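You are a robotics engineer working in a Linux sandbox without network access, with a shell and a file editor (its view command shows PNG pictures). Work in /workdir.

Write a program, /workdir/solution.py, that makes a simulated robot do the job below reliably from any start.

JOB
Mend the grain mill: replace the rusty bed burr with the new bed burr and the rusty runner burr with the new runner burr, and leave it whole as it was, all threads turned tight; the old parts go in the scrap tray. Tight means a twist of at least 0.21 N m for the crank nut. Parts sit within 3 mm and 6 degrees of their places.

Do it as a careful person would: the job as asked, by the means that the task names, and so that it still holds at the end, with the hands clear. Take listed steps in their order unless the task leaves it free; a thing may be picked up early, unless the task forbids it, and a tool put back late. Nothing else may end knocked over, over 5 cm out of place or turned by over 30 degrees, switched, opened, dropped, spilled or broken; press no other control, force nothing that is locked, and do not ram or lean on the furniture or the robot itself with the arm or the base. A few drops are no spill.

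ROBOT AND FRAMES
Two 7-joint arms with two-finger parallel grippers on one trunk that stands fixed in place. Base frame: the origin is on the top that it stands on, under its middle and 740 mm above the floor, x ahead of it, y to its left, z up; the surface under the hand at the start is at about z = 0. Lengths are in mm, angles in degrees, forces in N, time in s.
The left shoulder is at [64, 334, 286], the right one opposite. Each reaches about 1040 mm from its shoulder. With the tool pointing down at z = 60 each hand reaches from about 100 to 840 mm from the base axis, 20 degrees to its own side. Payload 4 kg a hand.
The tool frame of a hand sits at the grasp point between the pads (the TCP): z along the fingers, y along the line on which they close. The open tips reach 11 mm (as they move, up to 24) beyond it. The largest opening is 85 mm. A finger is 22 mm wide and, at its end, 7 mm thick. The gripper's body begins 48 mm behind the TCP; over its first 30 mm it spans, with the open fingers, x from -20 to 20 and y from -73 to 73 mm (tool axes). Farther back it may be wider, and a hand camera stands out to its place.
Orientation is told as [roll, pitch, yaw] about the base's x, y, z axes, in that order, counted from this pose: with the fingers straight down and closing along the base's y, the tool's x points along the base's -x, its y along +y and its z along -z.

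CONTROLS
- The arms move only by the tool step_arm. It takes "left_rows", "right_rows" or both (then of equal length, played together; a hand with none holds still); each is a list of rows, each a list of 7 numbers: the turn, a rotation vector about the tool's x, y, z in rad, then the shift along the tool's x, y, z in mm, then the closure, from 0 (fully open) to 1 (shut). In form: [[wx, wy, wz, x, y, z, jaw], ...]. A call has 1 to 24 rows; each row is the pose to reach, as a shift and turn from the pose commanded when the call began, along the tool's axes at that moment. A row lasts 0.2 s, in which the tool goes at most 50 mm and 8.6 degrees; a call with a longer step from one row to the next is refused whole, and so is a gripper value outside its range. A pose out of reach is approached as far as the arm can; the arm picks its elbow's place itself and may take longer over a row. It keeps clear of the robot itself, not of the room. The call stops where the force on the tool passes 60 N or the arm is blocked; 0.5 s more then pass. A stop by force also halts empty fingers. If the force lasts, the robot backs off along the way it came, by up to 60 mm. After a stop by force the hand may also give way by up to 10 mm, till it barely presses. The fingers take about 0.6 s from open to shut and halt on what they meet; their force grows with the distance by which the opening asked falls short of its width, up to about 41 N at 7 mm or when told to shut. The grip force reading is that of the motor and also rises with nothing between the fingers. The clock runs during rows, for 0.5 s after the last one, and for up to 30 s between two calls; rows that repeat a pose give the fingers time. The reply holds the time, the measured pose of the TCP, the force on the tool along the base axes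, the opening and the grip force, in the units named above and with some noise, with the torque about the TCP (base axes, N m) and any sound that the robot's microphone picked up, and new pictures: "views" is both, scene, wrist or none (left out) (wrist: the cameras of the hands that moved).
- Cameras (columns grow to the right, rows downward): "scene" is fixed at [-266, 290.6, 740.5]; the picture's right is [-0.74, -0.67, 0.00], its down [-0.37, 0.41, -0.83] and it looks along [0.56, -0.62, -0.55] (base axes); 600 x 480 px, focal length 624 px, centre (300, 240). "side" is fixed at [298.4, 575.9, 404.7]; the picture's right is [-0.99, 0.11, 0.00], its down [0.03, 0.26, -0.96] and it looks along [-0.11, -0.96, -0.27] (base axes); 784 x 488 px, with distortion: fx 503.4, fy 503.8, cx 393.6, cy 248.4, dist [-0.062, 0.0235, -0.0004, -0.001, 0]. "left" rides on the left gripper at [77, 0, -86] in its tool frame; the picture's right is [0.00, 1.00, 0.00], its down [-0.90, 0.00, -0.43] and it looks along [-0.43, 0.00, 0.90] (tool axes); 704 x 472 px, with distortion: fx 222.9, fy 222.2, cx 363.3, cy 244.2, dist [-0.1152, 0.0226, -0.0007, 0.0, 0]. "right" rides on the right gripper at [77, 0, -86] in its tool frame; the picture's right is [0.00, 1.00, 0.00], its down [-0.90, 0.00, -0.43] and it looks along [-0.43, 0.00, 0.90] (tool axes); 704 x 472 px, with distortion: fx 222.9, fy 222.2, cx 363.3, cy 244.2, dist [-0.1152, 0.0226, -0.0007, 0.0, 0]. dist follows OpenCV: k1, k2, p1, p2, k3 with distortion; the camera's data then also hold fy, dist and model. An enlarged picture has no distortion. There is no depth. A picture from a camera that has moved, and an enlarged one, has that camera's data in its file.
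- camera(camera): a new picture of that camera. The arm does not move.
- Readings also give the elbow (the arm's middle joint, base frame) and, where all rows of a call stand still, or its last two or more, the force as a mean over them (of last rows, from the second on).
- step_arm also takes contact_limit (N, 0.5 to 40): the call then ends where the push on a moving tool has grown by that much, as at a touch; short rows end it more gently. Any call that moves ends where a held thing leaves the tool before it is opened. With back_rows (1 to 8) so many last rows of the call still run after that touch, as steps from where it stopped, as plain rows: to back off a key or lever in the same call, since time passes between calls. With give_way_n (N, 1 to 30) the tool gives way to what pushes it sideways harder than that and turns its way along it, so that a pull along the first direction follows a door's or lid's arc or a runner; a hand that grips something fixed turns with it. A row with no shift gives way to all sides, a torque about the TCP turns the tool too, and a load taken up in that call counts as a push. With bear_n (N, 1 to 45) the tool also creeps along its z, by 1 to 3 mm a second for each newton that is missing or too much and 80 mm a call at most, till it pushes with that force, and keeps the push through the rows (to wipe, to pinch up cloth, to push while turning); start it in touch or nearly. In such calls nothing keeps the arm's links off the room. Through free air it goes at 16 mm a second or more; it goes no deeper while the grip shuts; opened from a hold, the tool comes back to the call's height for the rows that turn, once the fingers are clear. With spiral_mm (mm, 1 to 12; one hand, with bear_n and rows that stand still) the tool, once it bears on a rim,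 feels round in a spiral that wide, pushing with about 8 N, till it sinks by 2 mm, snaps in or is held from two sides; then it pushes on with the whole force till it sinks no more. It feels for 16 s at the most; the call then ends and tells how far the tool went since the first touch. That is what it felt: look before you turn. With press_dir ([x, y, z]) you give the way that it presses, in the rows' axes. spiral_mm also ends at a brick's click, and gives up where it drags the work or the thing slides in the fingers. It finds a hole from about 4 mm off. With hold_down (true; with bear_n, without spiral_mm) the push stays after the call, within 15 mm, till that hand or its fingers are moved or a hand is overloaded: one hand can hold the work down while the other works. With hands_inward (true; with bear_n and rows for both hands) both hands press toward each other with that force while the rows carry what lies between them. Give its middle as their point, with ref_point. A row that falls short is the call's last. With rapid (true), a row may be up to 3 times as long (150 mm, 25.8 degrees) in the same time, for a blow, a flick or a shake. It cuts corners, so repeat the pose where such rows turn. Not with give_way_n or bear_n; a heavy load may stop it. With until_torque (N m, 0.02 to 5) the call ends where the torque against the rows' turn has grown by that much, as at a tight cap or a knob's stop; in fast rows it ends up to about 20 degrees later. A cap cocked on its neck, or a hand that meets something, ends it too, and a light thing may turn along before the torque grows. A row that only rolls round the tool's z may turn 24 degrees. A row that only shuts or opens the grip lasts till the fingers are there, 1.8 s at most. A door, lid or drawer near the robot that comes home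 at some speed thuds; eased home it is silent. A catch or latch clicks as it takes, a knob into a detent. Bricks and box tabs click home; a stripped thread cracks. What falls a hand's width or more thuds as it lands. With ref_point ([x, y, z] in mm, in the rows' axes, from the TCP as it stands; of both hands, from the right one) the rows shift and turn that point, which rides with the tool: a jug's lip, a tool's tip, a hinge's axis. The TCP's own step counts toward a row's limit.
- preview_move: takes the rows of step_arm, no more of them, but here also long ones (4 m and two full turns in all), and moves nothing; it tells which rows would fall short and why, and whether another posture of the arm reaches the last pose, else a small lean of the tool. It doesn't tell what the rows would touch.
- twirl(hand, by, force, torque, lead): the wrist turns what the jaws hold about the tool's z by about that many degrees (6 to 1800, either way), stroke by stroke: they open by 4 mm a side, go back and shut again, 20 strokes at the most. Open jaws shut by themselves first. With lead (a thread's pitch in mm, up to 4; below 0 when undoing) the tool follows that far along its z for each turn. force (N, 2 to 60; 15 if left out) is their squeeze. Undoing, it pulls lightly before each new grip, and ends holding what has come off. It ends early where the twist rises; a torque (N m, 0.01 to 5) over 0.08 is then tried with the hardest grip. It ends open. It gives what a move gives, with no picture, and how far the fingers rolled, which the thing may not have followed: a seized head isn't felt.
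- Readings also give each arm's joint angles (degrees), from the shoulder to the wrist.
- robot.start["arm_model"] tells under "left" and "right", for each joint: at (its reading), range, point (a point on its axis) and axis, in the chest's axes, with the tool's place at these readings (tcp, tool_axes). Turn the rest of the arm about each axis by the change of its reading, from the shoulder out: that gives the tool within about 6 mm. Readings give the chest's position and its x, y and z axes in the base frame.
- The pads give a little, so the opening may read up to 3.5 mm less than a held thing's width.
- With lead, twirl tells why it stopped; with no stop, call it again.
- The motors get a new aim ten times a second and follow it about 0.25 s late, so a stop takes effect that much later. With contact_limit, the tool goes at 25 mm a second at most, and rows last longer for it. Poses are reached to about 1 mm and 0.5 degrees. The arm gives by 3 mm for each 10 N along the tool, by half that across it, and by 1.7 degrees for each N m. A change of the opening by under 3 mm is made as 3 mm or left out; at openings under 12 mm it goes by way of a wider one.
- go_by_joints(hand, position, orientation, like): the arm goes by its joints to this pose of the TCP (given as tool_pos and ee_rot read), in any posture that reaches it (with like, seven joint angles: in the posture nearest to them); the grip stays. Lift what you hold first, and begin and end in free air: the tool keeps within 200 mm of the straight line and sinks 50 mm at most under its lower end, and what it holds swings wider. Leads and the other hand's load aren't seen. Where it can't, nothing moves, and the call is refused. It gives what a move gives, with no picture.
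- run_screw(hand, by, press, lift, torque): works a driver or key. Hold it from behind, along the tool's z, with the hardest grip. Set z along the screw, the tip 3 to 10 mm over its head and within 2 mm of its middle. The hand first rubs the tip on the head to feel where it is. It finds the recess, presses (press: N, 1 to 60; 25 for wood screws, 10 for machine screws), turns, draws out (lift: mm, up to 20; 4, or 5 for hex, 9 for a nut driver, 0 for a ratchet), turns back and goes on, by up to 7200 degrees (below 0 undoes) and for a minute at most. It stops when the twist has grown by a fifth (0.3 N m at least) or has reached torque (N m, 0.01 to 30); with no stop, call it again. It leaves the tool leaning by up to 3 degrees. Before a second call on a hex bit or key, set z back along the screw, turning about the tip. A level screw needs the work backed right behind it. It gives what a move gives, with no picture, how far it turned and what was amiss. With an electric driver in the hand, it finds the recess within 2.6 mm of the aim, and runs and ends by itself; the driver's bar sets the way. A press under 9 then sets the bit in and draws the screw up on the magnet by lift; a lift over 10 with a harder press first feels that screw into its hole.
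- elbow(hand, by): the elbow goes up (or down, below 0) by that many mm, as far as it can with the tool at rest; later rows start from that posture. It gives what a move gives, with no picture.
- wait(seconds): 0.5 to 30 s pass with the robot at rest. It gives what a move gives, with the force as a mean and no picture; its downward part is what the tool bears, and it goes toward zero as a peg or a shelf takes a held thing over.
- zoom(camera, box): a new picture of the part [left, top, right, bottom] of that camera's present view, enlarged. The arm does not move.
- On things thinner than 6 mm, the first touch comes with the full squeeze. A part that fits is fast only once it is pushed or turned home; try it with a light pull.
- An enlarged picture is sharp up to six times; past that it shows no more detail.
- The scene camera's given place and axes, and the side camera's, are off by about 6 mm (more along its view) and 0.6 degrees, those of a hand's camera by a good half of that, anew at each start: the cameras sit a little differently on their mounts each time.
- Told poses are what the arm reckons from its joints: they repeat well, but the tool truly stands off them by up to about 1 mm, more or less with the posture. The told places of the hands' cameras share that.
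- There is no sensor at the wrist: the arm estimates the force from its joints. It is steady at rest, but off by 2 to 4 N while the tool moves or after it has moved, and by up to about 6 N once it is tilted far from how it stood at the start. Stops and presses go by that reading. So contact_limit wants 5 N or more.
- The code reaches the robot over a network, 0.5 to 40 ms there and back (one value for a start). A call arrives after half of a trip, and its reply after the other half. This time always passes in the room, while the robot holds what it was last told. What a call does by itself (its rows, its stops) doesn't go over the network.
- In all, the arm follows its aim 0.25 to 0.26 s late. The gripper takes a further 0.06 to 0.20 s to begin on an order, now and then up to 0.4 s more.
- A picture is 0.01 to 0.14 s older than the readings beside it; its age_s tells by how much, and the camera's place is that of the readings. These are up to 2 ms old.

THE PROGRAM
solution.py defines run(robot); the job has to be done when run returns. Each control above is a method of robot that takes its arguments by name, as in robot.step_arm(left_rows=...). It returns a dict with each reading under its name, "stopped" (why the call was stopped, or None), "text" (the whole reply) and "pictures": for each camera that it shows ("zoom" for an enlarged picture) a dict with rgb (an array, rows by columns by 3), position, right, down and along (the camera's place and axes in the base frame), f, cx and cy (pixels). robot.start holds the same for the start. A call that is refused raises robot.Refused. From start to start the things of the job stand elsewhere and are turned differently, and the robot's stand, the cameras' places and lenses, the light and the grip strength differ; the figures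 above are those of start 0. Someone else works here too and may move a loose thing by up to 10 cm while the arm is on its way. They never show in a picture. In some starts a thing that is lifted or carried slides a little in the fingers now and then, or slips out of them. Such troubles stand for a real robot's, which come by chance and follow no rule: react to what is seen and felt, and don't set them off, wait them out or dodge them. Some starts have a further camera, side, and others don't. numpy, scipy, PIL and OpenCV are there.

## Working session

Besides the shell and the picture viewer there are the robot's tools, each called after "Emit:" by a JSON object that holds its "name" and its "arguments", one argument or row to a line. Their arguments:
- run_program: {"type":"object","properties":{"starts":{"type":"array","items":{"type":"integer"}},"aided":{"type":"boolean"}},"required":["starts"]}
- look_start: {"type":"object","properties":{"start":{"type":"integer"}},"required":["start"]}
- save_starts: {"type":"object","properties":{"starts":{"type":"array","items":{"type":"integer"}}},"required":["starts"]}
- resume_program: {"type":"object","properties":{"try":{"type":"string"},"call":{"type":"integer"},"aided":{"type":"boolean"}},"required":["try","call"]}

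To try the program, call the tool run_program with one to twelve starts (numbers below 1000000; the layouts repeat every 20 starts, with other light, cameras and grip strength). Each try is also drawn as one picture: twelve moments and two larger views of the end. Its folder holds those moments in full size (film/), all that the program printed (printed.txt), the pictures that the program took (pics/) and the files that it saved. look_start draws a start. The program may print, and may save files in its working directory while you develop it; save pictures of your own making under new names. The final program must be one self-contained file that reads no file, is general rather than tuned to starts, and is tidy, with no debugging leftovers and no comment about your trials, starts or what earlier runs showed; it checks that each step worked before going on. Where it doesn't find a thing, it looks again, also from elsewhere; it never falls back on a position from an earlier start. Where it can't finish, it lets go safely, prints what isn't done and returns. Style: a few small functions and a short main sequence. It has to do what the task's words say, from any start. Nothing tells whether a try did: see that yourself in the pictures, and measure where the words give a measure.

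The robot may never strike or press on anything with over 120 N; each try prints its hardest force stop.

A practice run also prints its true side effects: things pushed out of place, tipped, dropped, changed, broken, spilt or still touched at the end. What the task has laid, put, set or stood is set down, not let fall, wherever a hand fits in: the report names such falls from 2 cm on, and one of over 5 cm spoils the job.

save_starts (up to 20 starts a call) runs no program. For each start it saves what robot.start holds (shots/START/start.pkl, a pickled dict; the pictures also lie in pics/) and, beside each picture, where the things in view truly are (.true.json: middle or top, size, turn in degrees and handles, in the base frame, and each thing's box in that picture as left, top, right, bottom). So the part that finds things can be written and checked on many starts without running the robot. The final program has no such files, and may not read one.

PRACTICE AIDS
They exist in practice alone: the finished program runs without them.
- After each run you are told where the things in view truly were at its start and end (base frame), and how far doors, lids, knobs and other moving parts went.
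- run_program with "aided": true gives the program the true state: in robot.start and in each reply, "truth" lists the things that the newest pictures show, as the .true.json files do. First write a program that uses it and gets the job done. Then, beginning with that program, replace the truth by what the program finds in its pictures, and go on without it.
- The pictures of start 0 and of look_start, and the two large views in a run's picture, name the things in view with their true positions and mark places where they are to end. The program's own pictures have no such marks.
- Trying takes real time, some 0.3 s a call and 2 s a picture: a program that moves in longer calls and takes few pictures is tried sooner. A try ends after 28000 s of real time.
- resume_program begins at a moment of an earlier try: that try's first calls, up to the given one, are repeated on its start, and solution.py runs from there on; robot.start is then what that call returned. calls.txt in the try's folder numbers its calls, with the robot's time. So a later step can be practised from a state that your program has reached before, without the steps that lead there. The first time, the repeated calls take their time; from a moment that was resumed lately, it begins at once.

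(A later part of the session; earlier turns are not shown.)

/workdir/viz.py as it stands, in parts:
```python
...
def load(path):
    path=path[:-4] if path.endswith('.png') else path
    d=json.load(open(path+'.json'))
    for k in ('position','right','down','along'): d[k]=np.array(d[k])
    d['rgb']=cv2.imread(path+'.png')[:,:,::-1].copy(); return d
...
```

```bash
cd /workdir && cat lgs.sh && grep -n "=====\|MISHAP\|spot wood\|other\|set down\|try \|tray\|leaflet\|mill \|discs" runs/014_start206/log.txt | cut -c1-200 | head -80; ls runs/014_start206 runs/014_start206/pics | head -100
```

```text
# lgs.sh RUN_START 'from pattern' N : compact log excerpt
grep -A$3 -m1 -- "$2" runs/$1/log.txt | grep -v "pic #" | sed "s/ Tz [^ ]*//; s/ \[[0-9]*\] t/ t/; s/step_ //; s/{'name.*//; s/every row is in reach/ok/" | cut -c1-${4:-230}
3:mill 0.68 (150.0 -72.5 0.0 y0.0 l0.0)
24:tray 0.91 (180.0 -365.0 0.0 y90.0 l0.0)
25:leaflet 0.85 (330.0 -25.0 0.0 y3.0 l0.0)
26:discs 1.00 0.98 (45.0 -205.0 0.0 y0.0 l0.0) (237.5 -192.5 0.0 y0.0 l0.0)
27:try 46.9 [-76. 515. 250. -16.   0.   0.]
35:other [271. 204.   0.   0.  21.  85.   0.]
36:other [286. 407.   0.   0.  66. 110.   0.]
37:other [ 21. 430.   0.   0.  56. 110.   0.]
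38:===== take_off crank nut after call 25 t 49.6
108:try 32.5 [-56. 342.  27. -19.  -0.  -0.]
112:spot wood 1.00
118:set down at (249.9 45.5 0.2 y-0.1 l0.1) short 0.2
123:===== take_off crank after call 88 t 172.9
125:try 36.7 [-79. 417. 188. -10.   0.   0.] [ -3. 396.  26.  63.   0.   0.]
136:try 37.0 [ -3. 396.  26.  63.  -0.   0.]
142:spot wood 0.24
143:MISHAP something lies where the crank was to go
144:try 36.7 [ 11. 404.  26.  49.  -0.   0.]
148:spot wood 0.23
149:MISHAP something lies where the crank was to go
150:try 16.8 [ -58.  291.   26. -102.   -0.    0.]
151:preview 11 left hand would fall short: row 9, 10, 11 (row 9: joint 6, 7 at its end (1 is at the shoulder); short by 2.0 mm and 5.0 degrees; another posture of the arm reaches the last pose)
152:try 15.2 [-74. 283.  26.  94.  -0.   0.]
157:spot wood 0.25
158:MISHAP something lies where the crank was to go
159:MISHAP the crank cannot be brought to its place
160:MISHAP the crank cannot be brought to its place
161:MISHAP the crank cannot be brought to its place
162:MISHAP the crank cannot be brought to its place
runs/014_start206:
bare.png
calls.txt
film
film.png
log.txt
o024.jpg
o025.jpg
o084.jpg
o088.jpg
o092.jpg
pics
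printed.txt
s024.pkl
s025.pkl
s084.pkl
s088.pkl
s092.pkl
solution.py
state_take_off_crank.pkl
state_take_off_crank_nut.pkl

runs/014_start206/pics:
000_left.json
000_left.png
000_right.json
000_right.png
000_scene.json
000_scene.png
000_side.json
000_side.png
005_left.json
005_left.png
007_left.json
007_left.png
008_zoom.json
008_zoom.png
011_left.json
011_left.png
012_zoom.json
012_zoom.png
015_left.json
015_left.png
016_zoom.json
016_zoom.png
020_left.json
020_left.png
021_zoom.json
021_zoom.png
024_left.json
024_left.png
025_zoom.json
025_zoom.png
029_left.json
029_left.png
030_zoom.json
030_zoom.png
031_zoom.json
031_zoom.png
104_left.json
104_left.png
106_zoom.json
106_zoom.png
111_zoom.json
111_zoom.png
115_zoom.json
115_zoom.png
126_left.json
126_left.png
129_left.json
129_left.png
135_left.json
135_left.png
136_left.json
136_left.png
137_scene.json
137_scene.png
```

View /workdir/runs/014_start206/film.png

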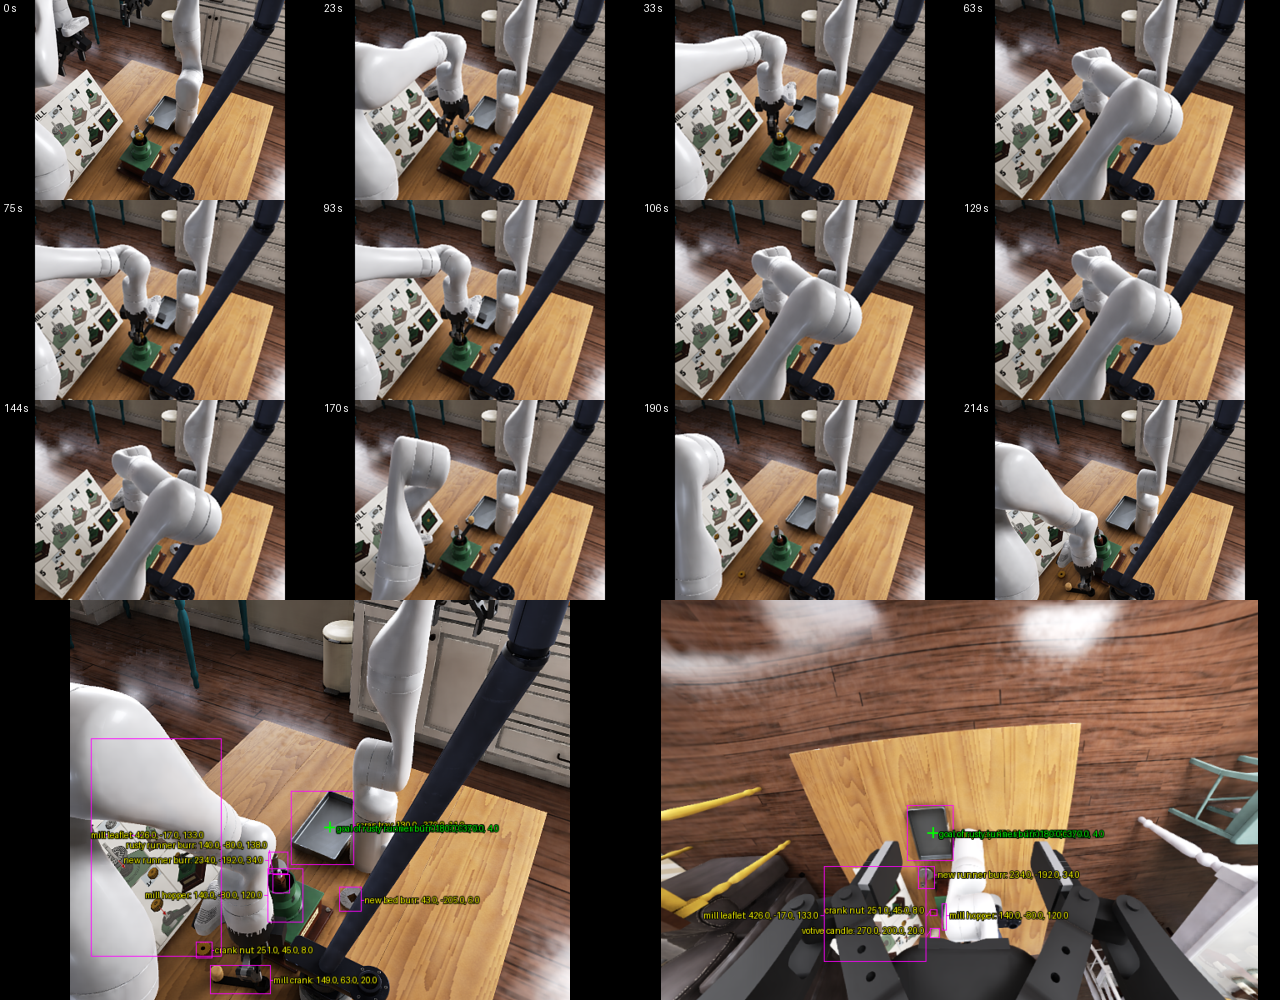

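```bash
cd /workdir && python3 -c "
import cv2,numpy as np
ims=[cv2.imread('runs/014_start206/pics/%s_left.png'%n) for n in ('104','126','129','135')]
cv2.imwrite('tmp/a.png',np.vstack([np.hstack(ims[:2]),np.hstack(ims[2:])]))
"; grep -h "spot wood" runs/014_start2*/log.txt | sort | uniq -c; for d in runs/014_start2*; do echo $d $(grep -h "spot wood" $d/log.txt | cut -d' ' -f3); done
```

```text
      1 spot wood 0.23
      1 spot wood 0.24
      1 spot wood 0.25
      1 spot wood 0.42
      1 spot wood 0.64
      2 spot wood 0.67
      1 spot wood 0.68
      2 spot wood 0.70
      1 spot wood 0.74
      1 spot wood 0.75
      1 spot wood 0.77
      1 spot wood 0.80
      1 spot wood 0.85
      1 spot wood 0.88
      1 spot wood 0.90
     32 spot wood 1.00
runs/014_start202 1.00 0.90 1.00 1.00
runs/014_start203 1.00 0.70 1.00 1.00
runs/014_start204 1.00 0.64 1.00 0.67
runs/014_start205 1.00 0.68 1.00 1.00 0.75
runs/014_start206 1.00 0.24 0.23 0.25
runs/014_start208 1.00 0.88 1.00 1.00 0.67
runs/014_start209 0.42 1.00 1.00 1.00
runs/014_start212 1.00 0.70 1.00 1.00
runs/014_start214 1.00 0.85 1.00 1.00
runs/014_start217 1.00 0.74 1.00 1.00
runs/014_start218 1.00 0.80 1.00 1.00
runs/014_start220 1.00 0.77 1.00
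```

View /workdir/tmp/a.png

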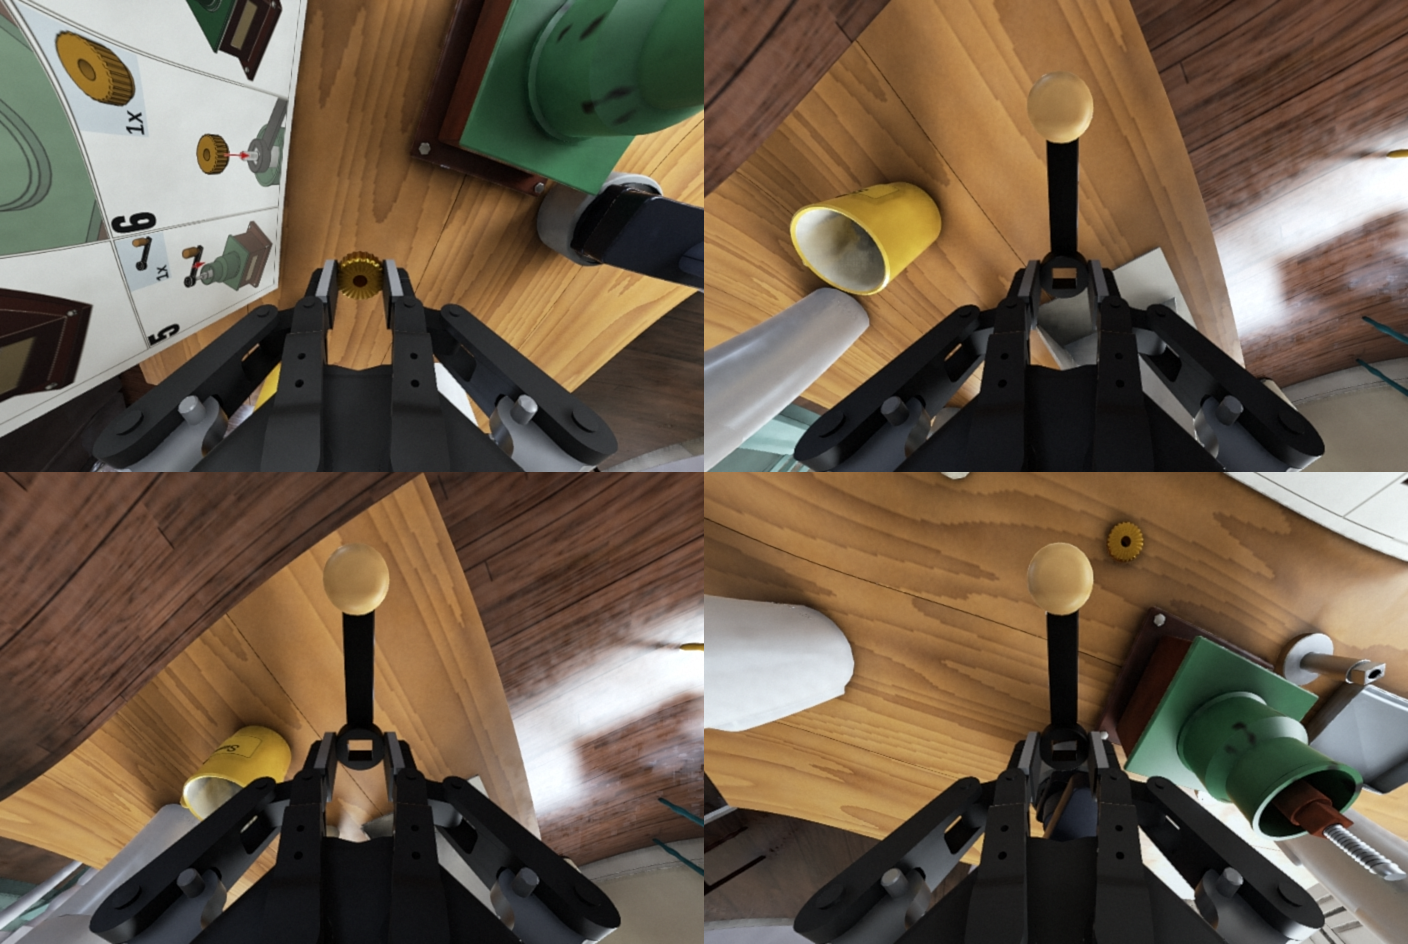

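```bash
cd /workdir && grep -n "=====\|MISHAP\|examined\|likely\|set down\|short \|spiral" runs/014_start208/log.txt | grep -v "step_" | cut -c1-200 | head -120
```

```text
38:===== take_off crank nut after call 25 t 54.4
123:set down at (400.8 195.0 0.2 y60.3 l0.2) short 0.2
128:===== take_off crank after call 93 t 179.9
152:set down at (459.6 194.4 -0.6 y0.0 l0.1) short -0.6
157:===== take_off hopper after call 111 t 206.2
180:set down at (400.2 294.9 -0.1 y-59.9 l0.2) short -0.1
185:===== scrap rusty runner burr after call 128 t 232.3
210:set down at (181.2 -352.3 5.1 y179.9 l0.2) short 1.1
215:===== scrap rusty bed burr after call 146 t 259.0
241:set down at (180.8 -281.0 3.9 y-90.0 l0.1) short -0.1
246:===== mount new bed burr after call 165 t 289.9
250:preview 14 left hand would fall short: row 11, 12, 13, 14 (row 11: joint 6, 7 at its end (1 is at the shoulder); short by 18.0 mm and 62.0 degrees; another posture of the arm reaches the last pose
268:preview 15 left hand would fall short: row 12 (row 12: joint 4 at its end (1 is at the shoulder); short by 48.0 mm and 191.0 degrees; another posture of the arm reaches the last pose)
277:MISHAP the new bed burr is not where it was
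286:likely new bed burr 0.83 [  8. 175.  11.] 
300:examined new bed burr 0.50 [  8. 175.  11.] (7.0 175.1 9.7 y-97.9 l179.5) middle [  7. 175.   4.] None
320:MISHAP the new bed burr slipped in the fingers
332:likely new bed burr 0.83 [418. 200.  11.] 
347:examined new bed burr 0.36 [418. 200.  11.] (415.1 202.5 0.0 y-81.3 l0.0) middle [415. 203.   6.] None
371:set down at (524.5 370.0 -0.2 y-79.9 l0.2) short -0.2
395:MISHAP the new bed burr has shifted in the fingers
407:set down at (525.4 471.4 3.8 y-60.0 l0.2) short 3.8
429:preview 11 left hand would fall short: row 8, 9, 10, 11 (row 8: joint 6, 7 at its end (1 is at the shoulder); short by 17.0 mm and 69.0 degrees; another posture of the arm reaches the last pose)
441:short -0.1
448:===== mount new runner burr after call 294 t 514.4
478:short -0.3
485:===== mount hopper after call 316 t 548.6
494:MISHAP the hopper is not where it was
503:likely hopper 0.63 [388. 365.  44.] 
517:examined hopper 0.33 [388. 365.  44.] (398.2 391.1 -0.0 y114.6 l0.0) middle [398. 391.  38.] None
541:short 0.3
548:===== mount crank after call 355 t 606.3
571:short -0.2
580:===== fasten crank nut after call 375 t 638.4
589:MISHAP the crank nut is not where it was
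598:likely crank nut 0.90 [398. 138.  12.] 
613:examined crank nut 0.29 [398. 138.  12.] (395.7 137.6 0.0 y20.2 l0.0) middle [396. 138.   7.] None
630:MISHAP the crank nut slipped in the fingers
642:likely crank nut 0.67 [198.  90.  12.] 
657:examined crank nut 0.28 [198.  90.  12.] (190.8 83.3 14.6 y146.6 l90.0) middle [195.  90.  15.] None
681:set down at (442.4 270.1 14.5 y86.8 l89.9) short 0.0
700:examined crank nut 0.25 [450. 270.  15.] (442.6 272.9 14.6 y-93.7 l90.0) middle [450. 272.  15.] None
724:set down at (549.6 494.2 1.0 y-19.8 l0.0) short 1.1
744:examined crank nut 0.25 [550. 495.   7.] (549.0 496.8 0.0 y-153.9 l0.0) middle [549. 497.   8.] None
748:preview 8 left hand would fall short: row 7, 8 (row 7: the arm would meet the robot's body; short by 37.0 mm and 125.0 degrees; another posture of the arm reaches the last pose)
765:MISHAP the crank nut slipped in the fingers
777:likely crank nut 0.89 [305. 202.  12.] 
792:examined crank nut 0.26 [305. 202.  12.] (302.8 204.0 15.0 y47.2 l180.0) middle [303. 204.   8.] None
815:set down at (504.0 437.0 15.3 y-159.9 l90.0) short 0.6
834:examined crank nut 0.29 [501. 444.  15.] (500.7 437.9 14.8 y21.9 l91.2) middle [498. 445.  15.] None
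837:preview 8 left hand would fall short: row 6, 7, 8 (row 6: joint 1 at its end (1 is at the shoulder); short by 24.0 mm and 22.0 degrees; another posture of the arm reaches the last pose)
839:preview 3 left hand would fall short: row 2, 3 (row 2: joint 1 at its end (1 is at the shoulder); short by 97.0 mm and 24.0 degrees; another posture of the arm reaches the last pose)
841:preview 3 left hand would fall short: row 2, 3 (row 2: joint 1 at its end (1 is at the shoulder); short by 90.0 mm and 22.0 degrees; another posture of the arm reaches the last pose)
865:set down at (457.8 518.1 14.8 y82.0 l91.3) short -0.2
885:examined crank nut 0.22 [450. 520.  15.] (445.5 521.3 14.6 y73.3 l90.0) middle [453. 519.  15.] None
886:MISHAP the crank nut is not where it was put
895:likely crank nut 0.63 [452. 520.  12.] 
912:examined crank nut 0.24 [452. 520.  12.] (458.6 516.7 14.6 y78.6 l90.0) middle [451. 518.  15.] None
913:likely crank nut 0.58 [290. 398.  12.] 
928:examined crank nut 0.33 [290. 398.  12.] (312.4 418.3 14.6 y-121.8 l90.0) middle [319. 414.  15.] None
937:likely crank nut 0.44 [ 538. -118.   12.] 
953:examined crank nut 0.24 [ 538. -118.   12.] (538.2 -124.0 16.1 y91.9 l87.8) middle [ 531. -124.   16.] None
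954:likely crank nut 0.36 [320. 402.  12.] 
968:examined crank nut 0.26 [320. 402.  12.] (326.2 411.9 14.6 y64.4 l90.0) middle [319. 415.  15.] None
977:likely crank nut 0.41 [260. 405.  12.] 
993:examined crank nut 0.16 [260. 405.  12.] (275.6 389.4 14.6 y171.3 l90.0) middle [277. 397.  15.] None
994:likely crank nut 0.40 [242. 488.  12.] 
1008:examined crank nut 0.23 [242. 488.  12.] (273.5 464.3 12.9 y145.0 l78.2) middle [275. 457.  14.] None
1017:likely crank nut 0.48 [212. 482.  12.] 
1031:examined crank nut 0.09 [212. 482.  12.] (216.0 510.7 22.6 y92.5 l90.5) middle [224. 511.  22.] None
1032:likely crank nut 0.35 [325. 510.  12.] 
1046:examined crank nut 0.19 [325. 510.  12.] (314.8 456.9 14.1 y149.6 l87.9) middle [311. 451.  14.] None
1055:likely crank nut 0.32 [740. 125.  12.] 
1070:examined crank nut 0.10 [740. 125.  12.] (751.2 127.3 21.1 y9.1 l107.4) middle [751. 134.  19.] None
1071:likely crank nut 0.31 [172. 428.  12.] 
1085:examined crank nut 0.17 [172. 428.  12.] (166.6 424.8 29.8 y85.5 l66.8) middle [160. 425.  33.] None
1094:likely crank nut 0.38 [265. 510.  12.] 
1108:examined crank nut 0.13 [265. 510.  12.] (277.8 478.2 40.2 y-102.5 l110.6) middle [272. 483.  38.] None
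1109:likely crank nut 0.30 [235. 458.  12.] 
1125:examined crank nut 0.31 [235. 458.  12.] (271.1 456.6 26.8 y178.3 l115.3) middle [267. 462.  24.] None
1132:preview 3 left hand would fall short: row 1, 2, 3 (row 1: joint 1 at its end (1 is at the shoulder); short by 21.0 mm and 7.0 degrees; another posture of the arm reaches the last pose)
1144:examined crank nut 0.16 [140. -29. 190.] (156.1 -53.4 192.4 y131.3 l73.6) middle [149. -53. 194.] None
```

View /workdir/runs/014_start208/film.png

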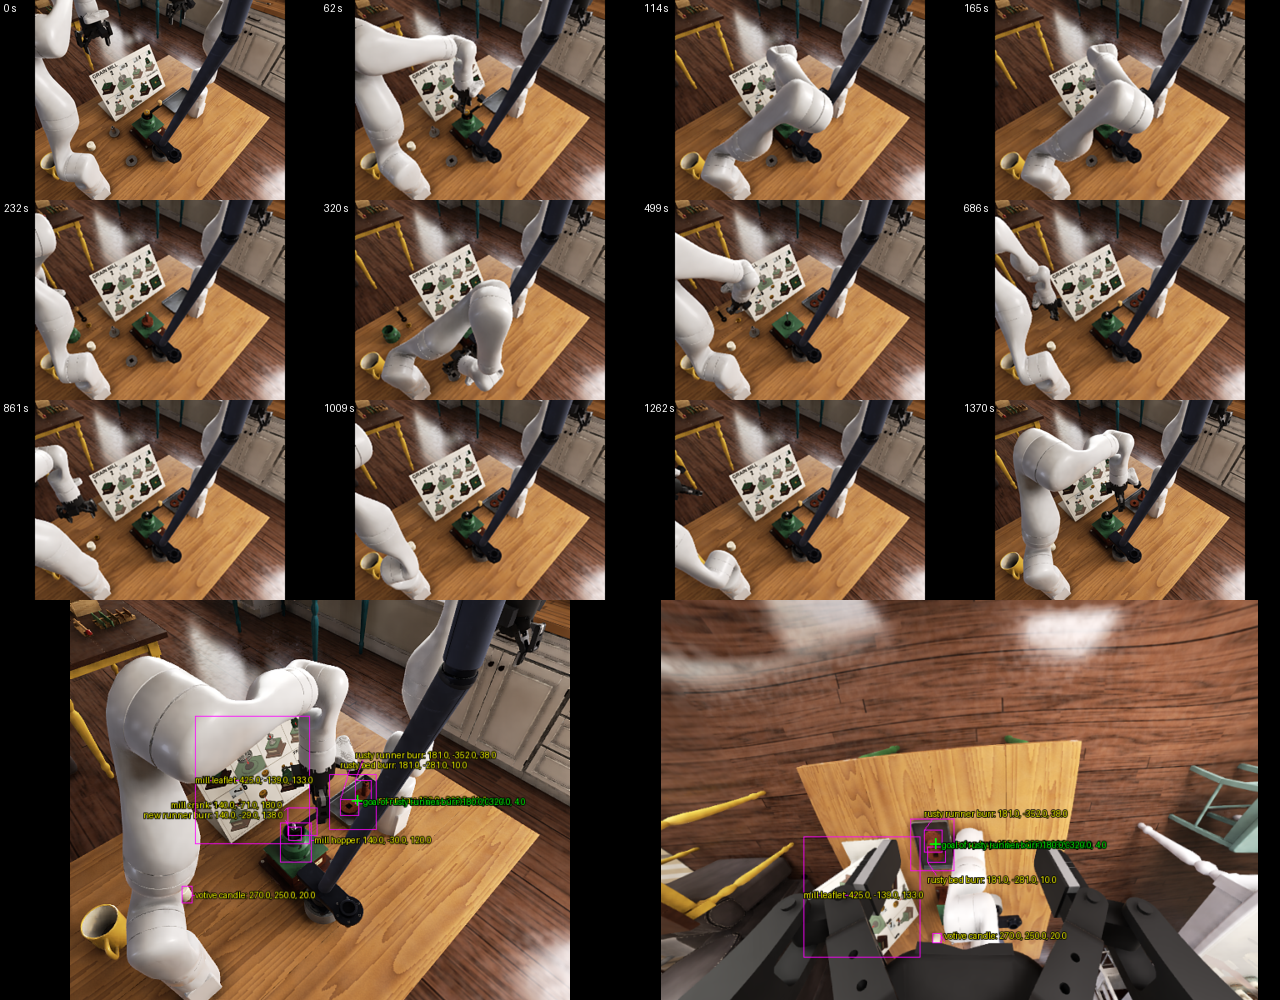

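```bash
cd /workdir && ls runs/014_start208/e*.jpg && python3 -c "
import cv2,numpy as np,glob
fs=sorted(glob.glob('runs/014_start208/e*.jpg'))[3:15]
ims=[cv2.resize(cv2.imread(f),(780,260)) for f in fs]
cv2.imwrite('tmp/a.png',np.vstack([np.hstack(ims[i:i+2]) for i in range(0,12,2)]))
"
```

```text
runs/014_start208/e200.jpg
runs/014_start208/e231.jpg
runs/014_start208/e335.jpg
runs/014_start208/e395.jpg
runs/014_start208/e424.jpg
runs/014_start208/e451.jpg
runs/014_start208/e481.jpg
runs/014_start208/e513.jpg
runs/014_start208/e541.jpg
runs/014_start208/e573.jpg
runs/014_start208/e591.jpg
runs/014_start208/e601.jpg
runs/014_start208/e618.jpg
runs/014_start208/e627.jpg
runs/014_start208/e644.jpg
runs/014_start208/e653.jpg
runs/014_start208/e668.jpg
runs/014_start208/e677.jpg
runs/014_start208/e693.jpg
runs/014_start208/e702.jpg
runs/014_start208/e717.jpg
runs/014_start208/e728.jpg
runs/014_start208/e741.jpg
```

View /workdir/tmp/a.png

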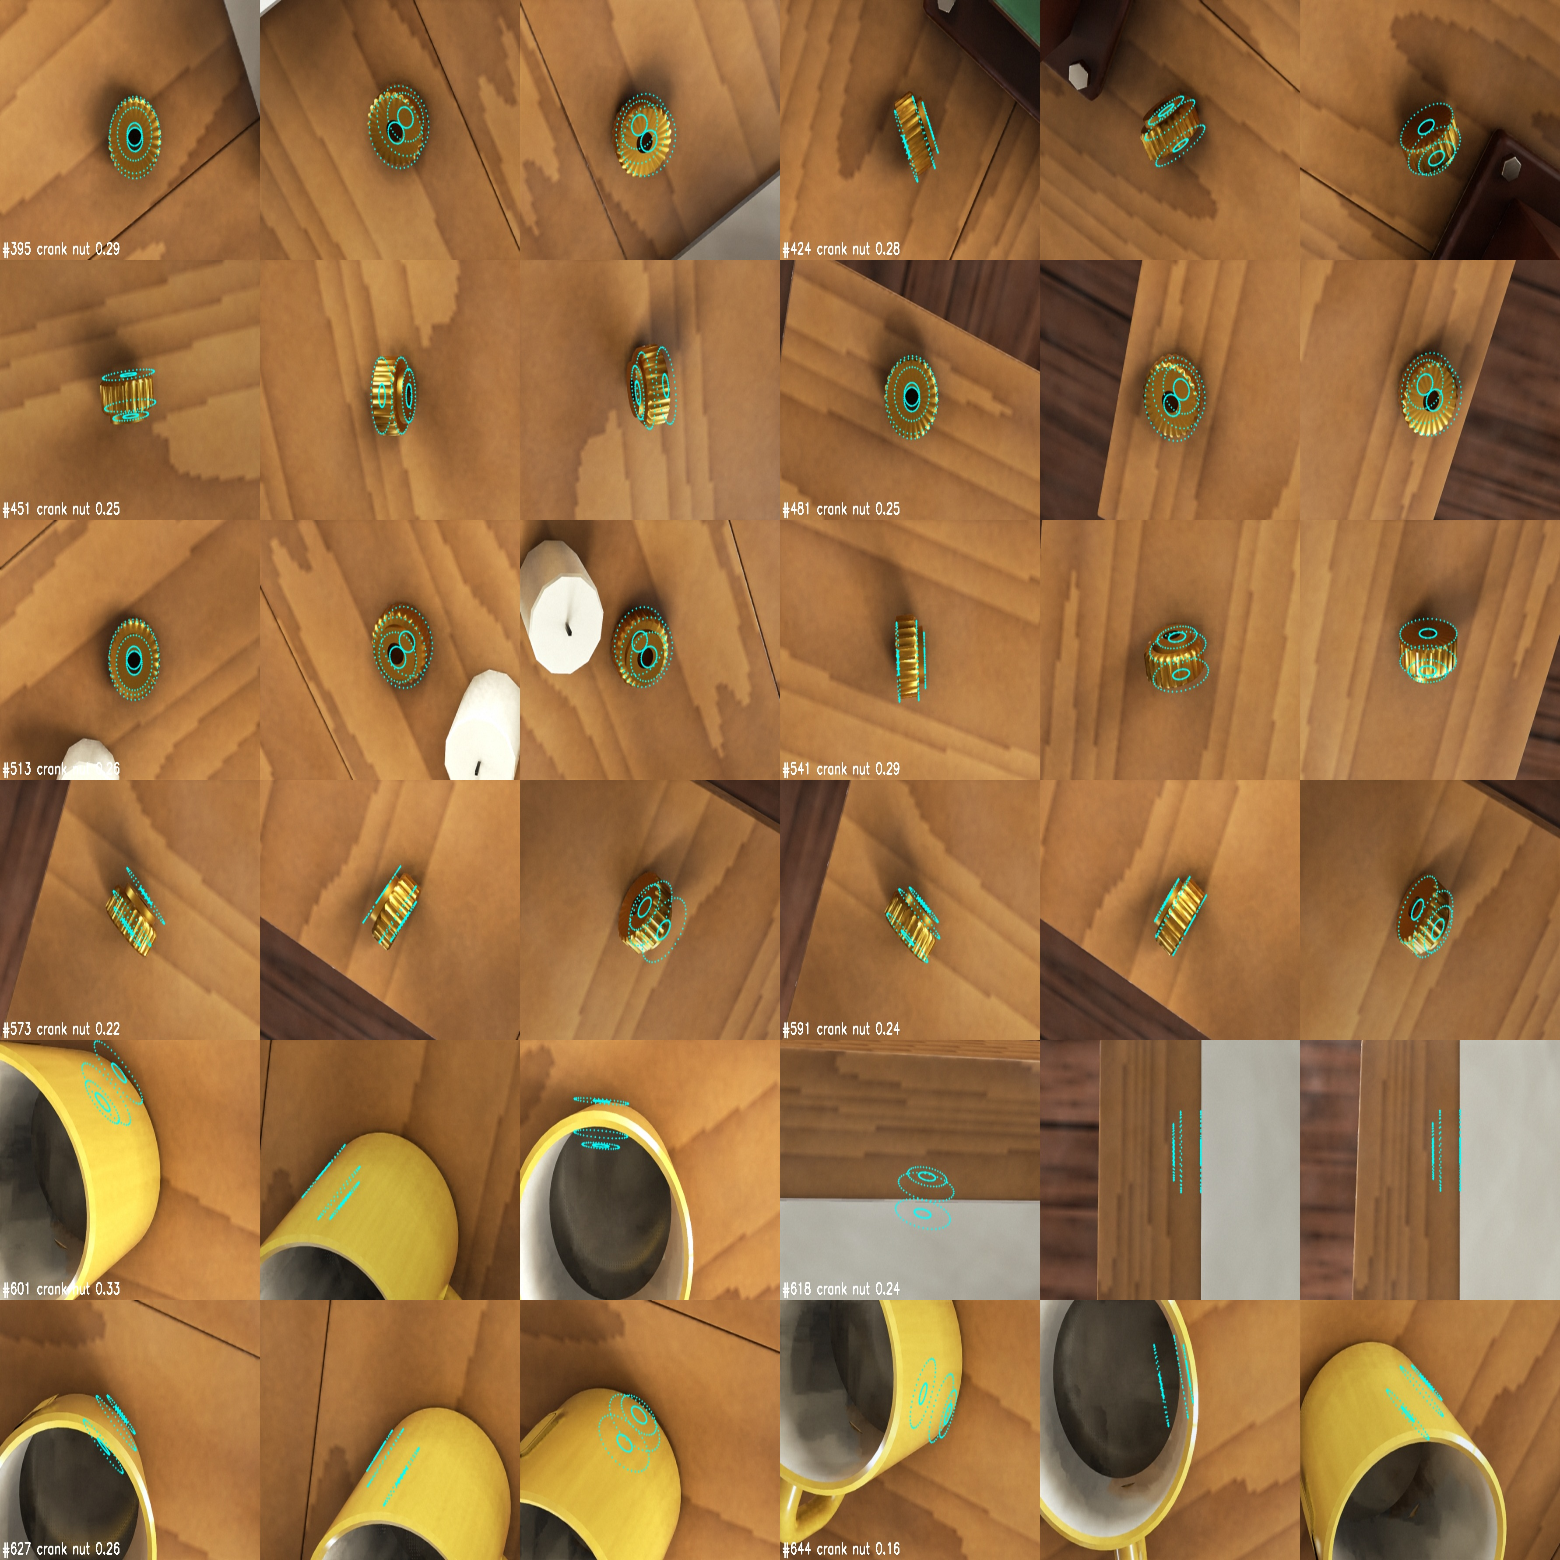

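```bash
cd /workdir && grep -n "=====\|MISHAP\|examined\|likely\|set down\|short \|spiral\|tray" runs/014_start214/log.txt | grep -v "step_" | cut -c1-180 | head -70; sh lgs.sh 014_start214 "MISHAP the new bed burr is not where" 110 200
```

```text
22:tray 1.00 (280.0 -320.0 0.0 y90.0 l0.0)
38:===== take_off crank nut after call 23 t 52.0
121:set down at (99.7 -130.1 -0.1 y-80.2 l0.4) short -0.1
126:===== take_off crank after call 89 t 186.4
150:set down at (480.6 229.4 -0.7 y-59.9 l0.1) short -0.7
155:===== take_off hopper after call 107 t 213.3
168:MISHAP the hopper slipped in the fingers
185:examined hopper 0.37 [241. -31. 128.] (241.1 -30.9 81.0 y-68.2 l0.0) middle [241. -31. 120.] None
208:set down at (574.5 244.9 0.4 y0.1 l0.2) short 0.4
213:===== scrap rusty runner burr after call 144 t 265.7
230:tray again 0.54 steel 0.75 (283.4 -319.5 0.0 y90.0 l0.0)
238:set down at (284.0 -351.8 5.5 y-150.1 l0.1) short 1.5
243:===== scrap rusty bed burr after call 162 t 292.4
261:tray again 0.75 steel 0.91 (282.9 -322.2 0.0 y90.3 l0.0)
269:set down at (282.7 -282.3 3.9 y-60.2 l0.4) short -0.1
274:===== mount new bed burr after call 181 t 321.6
298:set down at (124.7 -204.4 -0.1 y80.0 l0.2) short -0.1
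325:MISHAP the new bed burr is not where it was
334:likely new bed burr 0.81 [-75. 120.  11.] 
350:examined new bed burr 0.06 [-75. 120.  11.] (-72.9 117.3 42.5 y98.0 l102.0) middle [-79. 118.  41.] None
351:likely new bed burr 0.78 [ 325. -245.   11.] 
366:examined new bed burr 0.30 [ 325. -245.   11.] (342.5 -252.8 29.0 y-89.0 l91.0) middle [ 336. -253.   29.] None
415:preview 10 left hand would fall short: row 9, 10 (row 9: the arm would meet the robot's body; short by 7.0 mm and 67.0 degrees; another posture of the arm reaches the last pose
428:MISHAP the new bed burr could not be gripped
437:likely new bed burr 0.85 [  38. -220.   11.] 
452:examined new bed burr 0.48 [  38. -220.   11.] (34.1 -219.1 12.0 y173.2 l180.0) middle [  34. -219.    6.] None
477:short 0.6
484:===== mount new runner burr after call 317 t 556.0
514:short -0.2
521:===== mount hopper after call 339 t 586.0
545:short -0.3
552:===== mount crank after call 359 t 618.3
575:short 0.4
584:===== fasten crank nut after call 379 t 648.6
606:short -0.2
MISHAP the new bed burr is not where it was
try 47.0 [-83. 499. 250.   0.   0.   0.]
preview 4 ok
travel room 20 reach 3 via []
  #215 t382.9 l 6  p [117.8, -164.6, 249.7] r [-0.2, 0.1, 96.4] F [0.7, -1.3, 0.0] w 85.3 gf 0.2 q [92, 28, 14, 80, -7, 72, 6]  
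try 45.1 [-73. 411. 250.  75.   0.   0.]
preview 4 ok
travel room 20 reach 3 via []
  #218 t385.9 l 12  p [178.4, -64.1, 250.3] r [0.0, 0.2, -178.2] F [-0.2, -2.4, -0.2] w 85.3 gf 0.0 q [99, 18, 35, 97, -11, 67, -63]  
likely new bed burr 0.81 [-75. 120.  11.] 
try 47.0 [-123.  210.  250.    0.    0.    0.]
preview 7 ok
preview 7 ok
travel room -9 reach 3 via [300, 275]
  #222 t394.5 l 22  p [-52.4, 155.0, 250.7] r [0.0, 0.1, 56.8] F [0.2, -2.2, 0.4] w 85.3 gf 0.1 q [135, -10, 10, 126, 2, 63, -2]  
try 45.4 [-155.  136.  250.  -53.    0.    0.]
preview 4 ok
travel room 20 reach 3 via []
  #225 t397.6 l 12  p [-63.7, 270.7, 250.7] r [-0.1, 0.1, -27.6] F [1.0, -1.6, -0.2] w 85.3 gf 0.1 q [152, -21, 0, 133, 0, 68, 54]  
try 45.4 [-91. 136. 250.  53.   0.   0.]
preview 7 ok
travel room 20 reach 3 via []
  #228 t402.6 l 22  p [51.6, 194.5, 249.7] r [0.0, 0.1, 135.2] F [-0.8, -0.6, -0.8] w 85.3 gf 0.0 q [94, -21, 0, 133, 0, 68, -49]  
  #229 t403.4 l 1  p [58.7, 193.6, 249.6] r [0.1, -0.3, 141.9] F [-0.6, -0.9, -0.3] w 85.3 gf 0.1 q [91, -21, 1, 133, 0, 68, -52]  
resting -0.023 0.05 (-64.1 119.0 29.0 y-103.8 l90.0) leaning -0.019 0.06 (-72.9 117.3 42.5 y98.0 l102.0)
examined new bed burr 0.06 [-75. 120.  11.] (-72.9 117.3 42.5 y98.0 l102.0) middle [-79. 118.  41.] None
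likely new bed burr 0.78 [ 325. -245.   11.] 
try 47.0 [-65. 593. 250.   0.   0.   0.]
preview 6 ok
travel room 20 reach 3 via []
  #232 t417.4 l 14  p [307.5, -208.4, 249.4] r [0.1, -0.4, 114.6] F [-0.6, 0.5, -0.2] w 85.3 gf 0.0 q [69, 42, 9, 55, -6, 83, 4]  
try 45.5 [-73. 504. 250. -77.   0.   0.]
preview 4 ok
travel room 20 reach 3 via []
  #235 t420.5 l 12  p [203.9, -153.1, 249.7] r [-0.6, -0.6, 29.9] F [1.0, -0.3, 0.0] w 85.3 gf 0.0 q [67, 29, -10, 78, 6, 72, 71]  
try 45.5 [-57. 504. 250.  77.   0.   0.]
preview 7 ok
travel room 20 reach 3 via []
  #238 t425.5 l 22  p [328.7, -96.6, 249.3] r [-0.1, -0.4, -167.5] F [0.6, -1.8, 1.1] w 85.3 gf 0.1 q [75, 30, 30, 79, -16, 74, -57]  
  #239 t426.2 l 1  p [334.2, -93.3, 250.4] r [0.2, -0.1, -160.3] F [-0.5, -0.3, 1.2] w 85.3 gf 0.0 q [76, 30, 32, 79, -16, 74, -62]  
resting 0.175 0.30 (342.5 -252.8 29.0 y-89.0 l91.0) leaning 0.179 0.30 (342.4 -251.5 28.3 y-89.2 l90.9)
examined new bed burr 0.30 [ 325. -245.   11.] (342.5 -252.8 29.0 y-89.0 l91.0) middle [ 336. -253.   29.] None
teeth [(91, np.float32(3.1)), (89, np.float32(5.8))]
plan new bed burr left grips 20 pairs 0
plan new bed burr left grips 23 pairs 0
plan new bed burr left grips 20 pairs 265
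try 24.6 [-64. 647.  42.  64.   1.   3.] [  8. 545.  42.  73.   1.   3.]
preview 3 ok
preview 8 ok
travel room 20 reach 3 via []
  #243 t438.1 l 6  p [342.4, -247.4, 120.5] r [3.0, 1.0, -180.0] F [-1.8, -0.7, 0.1] w 74.1 gf 0.1 q [73, 53, 22, 59, -20, 67, -52]  
sight new bed burr 0.16 (333.1 -253.1 29.0 y90.7 l89.0) 
  #245 t440.4 l 1  p [342.4, -246.8, 121.5] r [3.2, 1.0, -179.4] F [1.2, -0.7, 0.8] w 74.1 gf 0.1 q [73, 52, 22, 59, -20, 67, -52]  
  #246 t444.1 l 16 contact_limit=8 p [342.0, -252.1, 41.9] r [3.1, 1.0, -179.9] F [0.9, -1.2, 0.0] w 74.1 gf 0.1 q [73, 59, 22, 62, -22, 59, -50]  
  #247 t445.4 l 2  p [343.4, -252.8, 44.7] r [3.1, 1.1, -179.9] F [0.1, -0.2, 2.8] w 48.4 gf 1.4 q [73, 59, 22, 62, -22, 59, -50]  
  #248 t446.8 l 2  p [341.8, -252.5, 42.1] r [3.1, 1.1, -179.9] F [0.3, -1.7, -0.6] w 74.4 gf 0.2 q [73, 59, 22, 62, -22, 59, -50]  
  #249 t447.7 l 2  p [342.1, -252.4, 74.1] r [3.1, 1.1, -179.9] F [1.3, -0.7, -0.1] w 74.4 gf 0.0 q [73, 56, 22, 61, -21, 62, -51]  
plan new bed burr left grips 20 pairs 265
try 23.6 [ -64.  645.   42. -115.  -10.   -3.] [ 17. 562.  42. -36. -10.  -3.]
preview 9 ok
preview 13 ok
travel room 20 reach 3 via [124]
  #252 t453.9 l 22  p [339.8, -248.5, 122.8] r [-1.7, -7.0, 43.6] F [0.2, -2.0, 0.6] w 74.4 gf 0.1 q [66, 55, -1, 51, 8, 73, 66]  
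  #253 t455.7 l 6  p [339.7, -247.8, 121.8] r [-3.3, -10.1, 1.2] F [0.0, -0.5, -0.6] w 74.4 gf 0.1 q [63, 50, -9, 65, 18, 59, 101]  
sight new bed burr 0.14 (328.5 -255.8 29.0 y92.4 l89.0) 
  #255 t458.0 l 1  p [339.5, -247.7, 121.0] r [-3.3, -10.1, 0.7] F [0.9, -0.7, -0.2] w 74.4 gf 0.2 q [63, 50, -9, 65, 18, 59, 101]  
  #256 t461.7 l 16 contact_limit=8 p [337.9, -251.6, 41.8] r [-3.0, -9.7, 0.7] F [0.7, -0.5, 1.0] w 74.4 gf 0.0 q [64, 56, -8, 67, 19, 51, 99]  
  #257 t462.4 l 1  p [339.6, -252.1, 41.6] r [-3.4, -10.1, 1.2] F [0.2, -0.2, -0.2] w 74.4 gf 0.0 q [64, 56, -8, 68, 19, 50, 98]  
  #258 t463.7 l 2  p [341.3, -251.6, 42.4] r [-3.3, -10.2, 1.2] F [0.6, 0.4, 1.5] w 48.4 gf 0.9 q [64, 56, -8, 68, 19, 51, 98]  
  #259 t464.9 l 2  p [339.5, -252.0, 41.2] r [-3.6, -10.1, 0.9] F [1.9, -0.3, -0.1] w 74.4 gf 0.0 q [64, 56, -8, 68, 19, 50, 99]  
  #260 t465.8 l 2  p [339.8, -252.3, 74.0] r [-3.6, -10.0, 0.9] F [2.0, -1.4, -0.6] w 74.4 gf 0.1 q [63, 53, -9, 67, 19, 54, 99]  
plan new bed burr left grips 20 pairs 265
try 18.2 [-65. 643.  41.  67.  28.   4.] [ 17. 564.  41. -75.  28.   4.]
preview 9 ok
preview 14 ok
travel room 20 reach 3 via [124]
  #263 t473.1 l 22  p [334.3, -249.2, 121.8] r [1.9, 17.7, 133.5] F [0.8, -0.7, 0.0] w 74.4 gf 0.0 q [77, 43, 18, 81, -14, 39, -8]  
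  #264 t475.0 l 7  p [331.7, -247.9, 120.6] r [3.4, 28.3, -178.4] F [1.2, -0.2, 0.1] w 74.4 gf 0.1 q [101, 55, 49, 76, -16, 48, -63]  
  #265 t477.5 l elbow 0  p [332.6, -247.9, 120.3] r [3.3, 28.2, -178.5] F [1.2, -0.5, 1.3] w 74.4 gf 0.2 q [79, 48, 3, 74, 31, 51, -96]  left hand out of reach, approached as far as the arm can: row 1
sight new bed burr 0.36 (331.3 -256.5 29.0 y88.0 l89.0) 
  #267 t479.9 l 1  p [333.0, -251.6, 120.8] r [3.8, 27.9, 179.2] F [0.7, -0.7, 0.2] w 74.4 gf 0.1 q [78, 47, 3, 75, 31, 49, -94]  
  #268 t483.8 l 17 contact_limit=8 p [333.0, -255.2, 40.4] r [3.8, 28.0, 179.2] F [1.0, -0.5, 0.5] w 74.4 gf 0.1 q [80, 55, 5, 77, 33, 41, -99]  
  #269 t485.1 l 2  p [333.3, -254.4, 40.8] r [3.4, 27.6, 179.0] F [0.8, 1.4, 3.4] w 48.9 gf 1.5 q [79, 55, 5, 77, 32, 42, -98]  
  #270 t486.4 l 2  p [332.7, -255.1, 40.5] r [3.4, 27.6, 179.0] F [2.7, -2.4, 0.6] w 74.1 gf 0.1 q [79, 55, 5, 76, 32, 42, -98]  
  #271 t487.5 l 2  p [333.3, -255.1, 72.4] r [3.6, 27.6, 179.0] F [1.1, -2.6, 1.8] w 74.1 gf 0.1 q [79, 52, 4, 76, 32, 45, -96]  
plan new bed burr left grips 3 pairs 34
try 15.2 [ -65.  648.   41. -121.  -28.    8.] [ 17. 565.  41.  59. -28.   8.]
preview 10 left hand would fall short: row 9, 10 (row 9: the arm would meet the robot's body; short by 7.0 mm and 67.0 degrees; another posture of the arm reaches the last pose)
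try 5.7 [-64. 653.  42.  61.  -8.   3.] [  8. 546.  42.  72.  -8.   3.]
preview 4 ok
preview 12 ok
travel room 20 reach 3 via [122]
  #275 t492.0 l 8  p [346.0, -252.7, 122.2] r [3.2, -7.9, 176.5] F [-0.1, -0.6, -1.2] w 74.1 gf 0.0 q [53, 58, -17, 48, 6, 76, -61]  
sight new bed burr 0.13 (327.3 -261.4 29.0 y84.4 l89.0) 
  #277 t494.1 l 1  p [346.7, -251.6, 121.1] r [3.1, -7.8, 177.1] F [-0.5, -0.5, -0.7] w 74.1 gf 0.0 q [53, 58, -17, 48, 6, 75, -62]  
  #278 t497.9 l 16 contact_limit=8 p [345.7, -257.0, 41.7] r [3.5, -8.0, 177.0] F [1.8, 0.2, -0.6] w 74.1 gf 0.1 q [53, 63, -16, 51, 6, 66, -61]  
  #279 t499.0 l 2  p [346.3, -256.7, 41.1] r [3.3, -8.2, 176.6] F [2.8, 1.1, -1.1] w 48.4 gf 0.6 q [53, 64, -16, 51, 6, 67, -60]  
  #280 t500.3 l 2  p [345.9, -257.1, 41.6] r [3.3, -8.2, 176.6] F [0.1, -0.1, 0.0] w 74.4 gf 0.1 q [53, 64, -16, 51, 6, 67, -60]  
  #281 t501.2 l 2  p [345.6, -256.6, 73.3] r [3.3, -8.2, 176.6] F [0.3, -1.6, -1.5] w 74.4 gf 0.1 q [53, 62, -16, 49, 6, 70, -61]  
MISHAP the new bed burr could not be gripped
try 47.0 [-65. 606. 250.   0.   0.   0.]
preview 4 ok
travel room 20 reach 3 via []
  #283 t503.6 l 9  p [314.5, -219.8, 250.3] r [0.1, 0.0, 114.8] F [0.7, -1.4, -0.6] w 85.3 gf 0.1 q [54, 46, -28, 50, 20, 86, -10]  
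try 45.4 [-47. 449. 250. -18.  35.   0.]
preview 4 ok
travel room 20 reach 3 via []
```

```bash
cd /workdir && ls runs/014_start214/ | grep "^[ew]" | tr '\n' ' '; cat > t_w.py <<'EOF'
import sys,pickle,glob,cv2,numpy as np
d=sys.argv[1]; ims=[]
for n in sys.argv[2:]:
    if n[0]=='w':
        w=pickle.load(open(f'runs/{d}/{n}.pkl','rb')); im=w['picture']['rgb'][:,:,::-1].copy()
    else: im=cv2.imread(f'runs/{d}/{n}.jpg')
    ims.append(cv2.resize(im,(704,int(im.shape[0]*704/im.shape[1]))))
rows=[]
for i in range(0,len(ims),2):
    r=ims[i:i+2]; h=max(x.shape[0] for x in r); r=[np.pad(x,((0,h-x.shape[0]),(0,0),(0,0))) for x in r]
    if len(r)==1: r.append(r[0]*0)
    rows.append(np.hstack(r))
cv2.imwrite('tmp/a.png',np.vstack(rows))
EOF
python3 t_w.py 014_start214 $(ls runs/014_start214/ | grep "^w" | sed 's/.pkl//') $(ls runs/014_start214/ | grep "^e.*jpg" | sed 's/.jpg//')
```

```text
e127.jpg e127.pkl e230.jpg e230.pkl e240.jpg e240.pkl e297.jpg e297.pkl w216.pkl w219.pkl w284.pkl w287.pkl 
```

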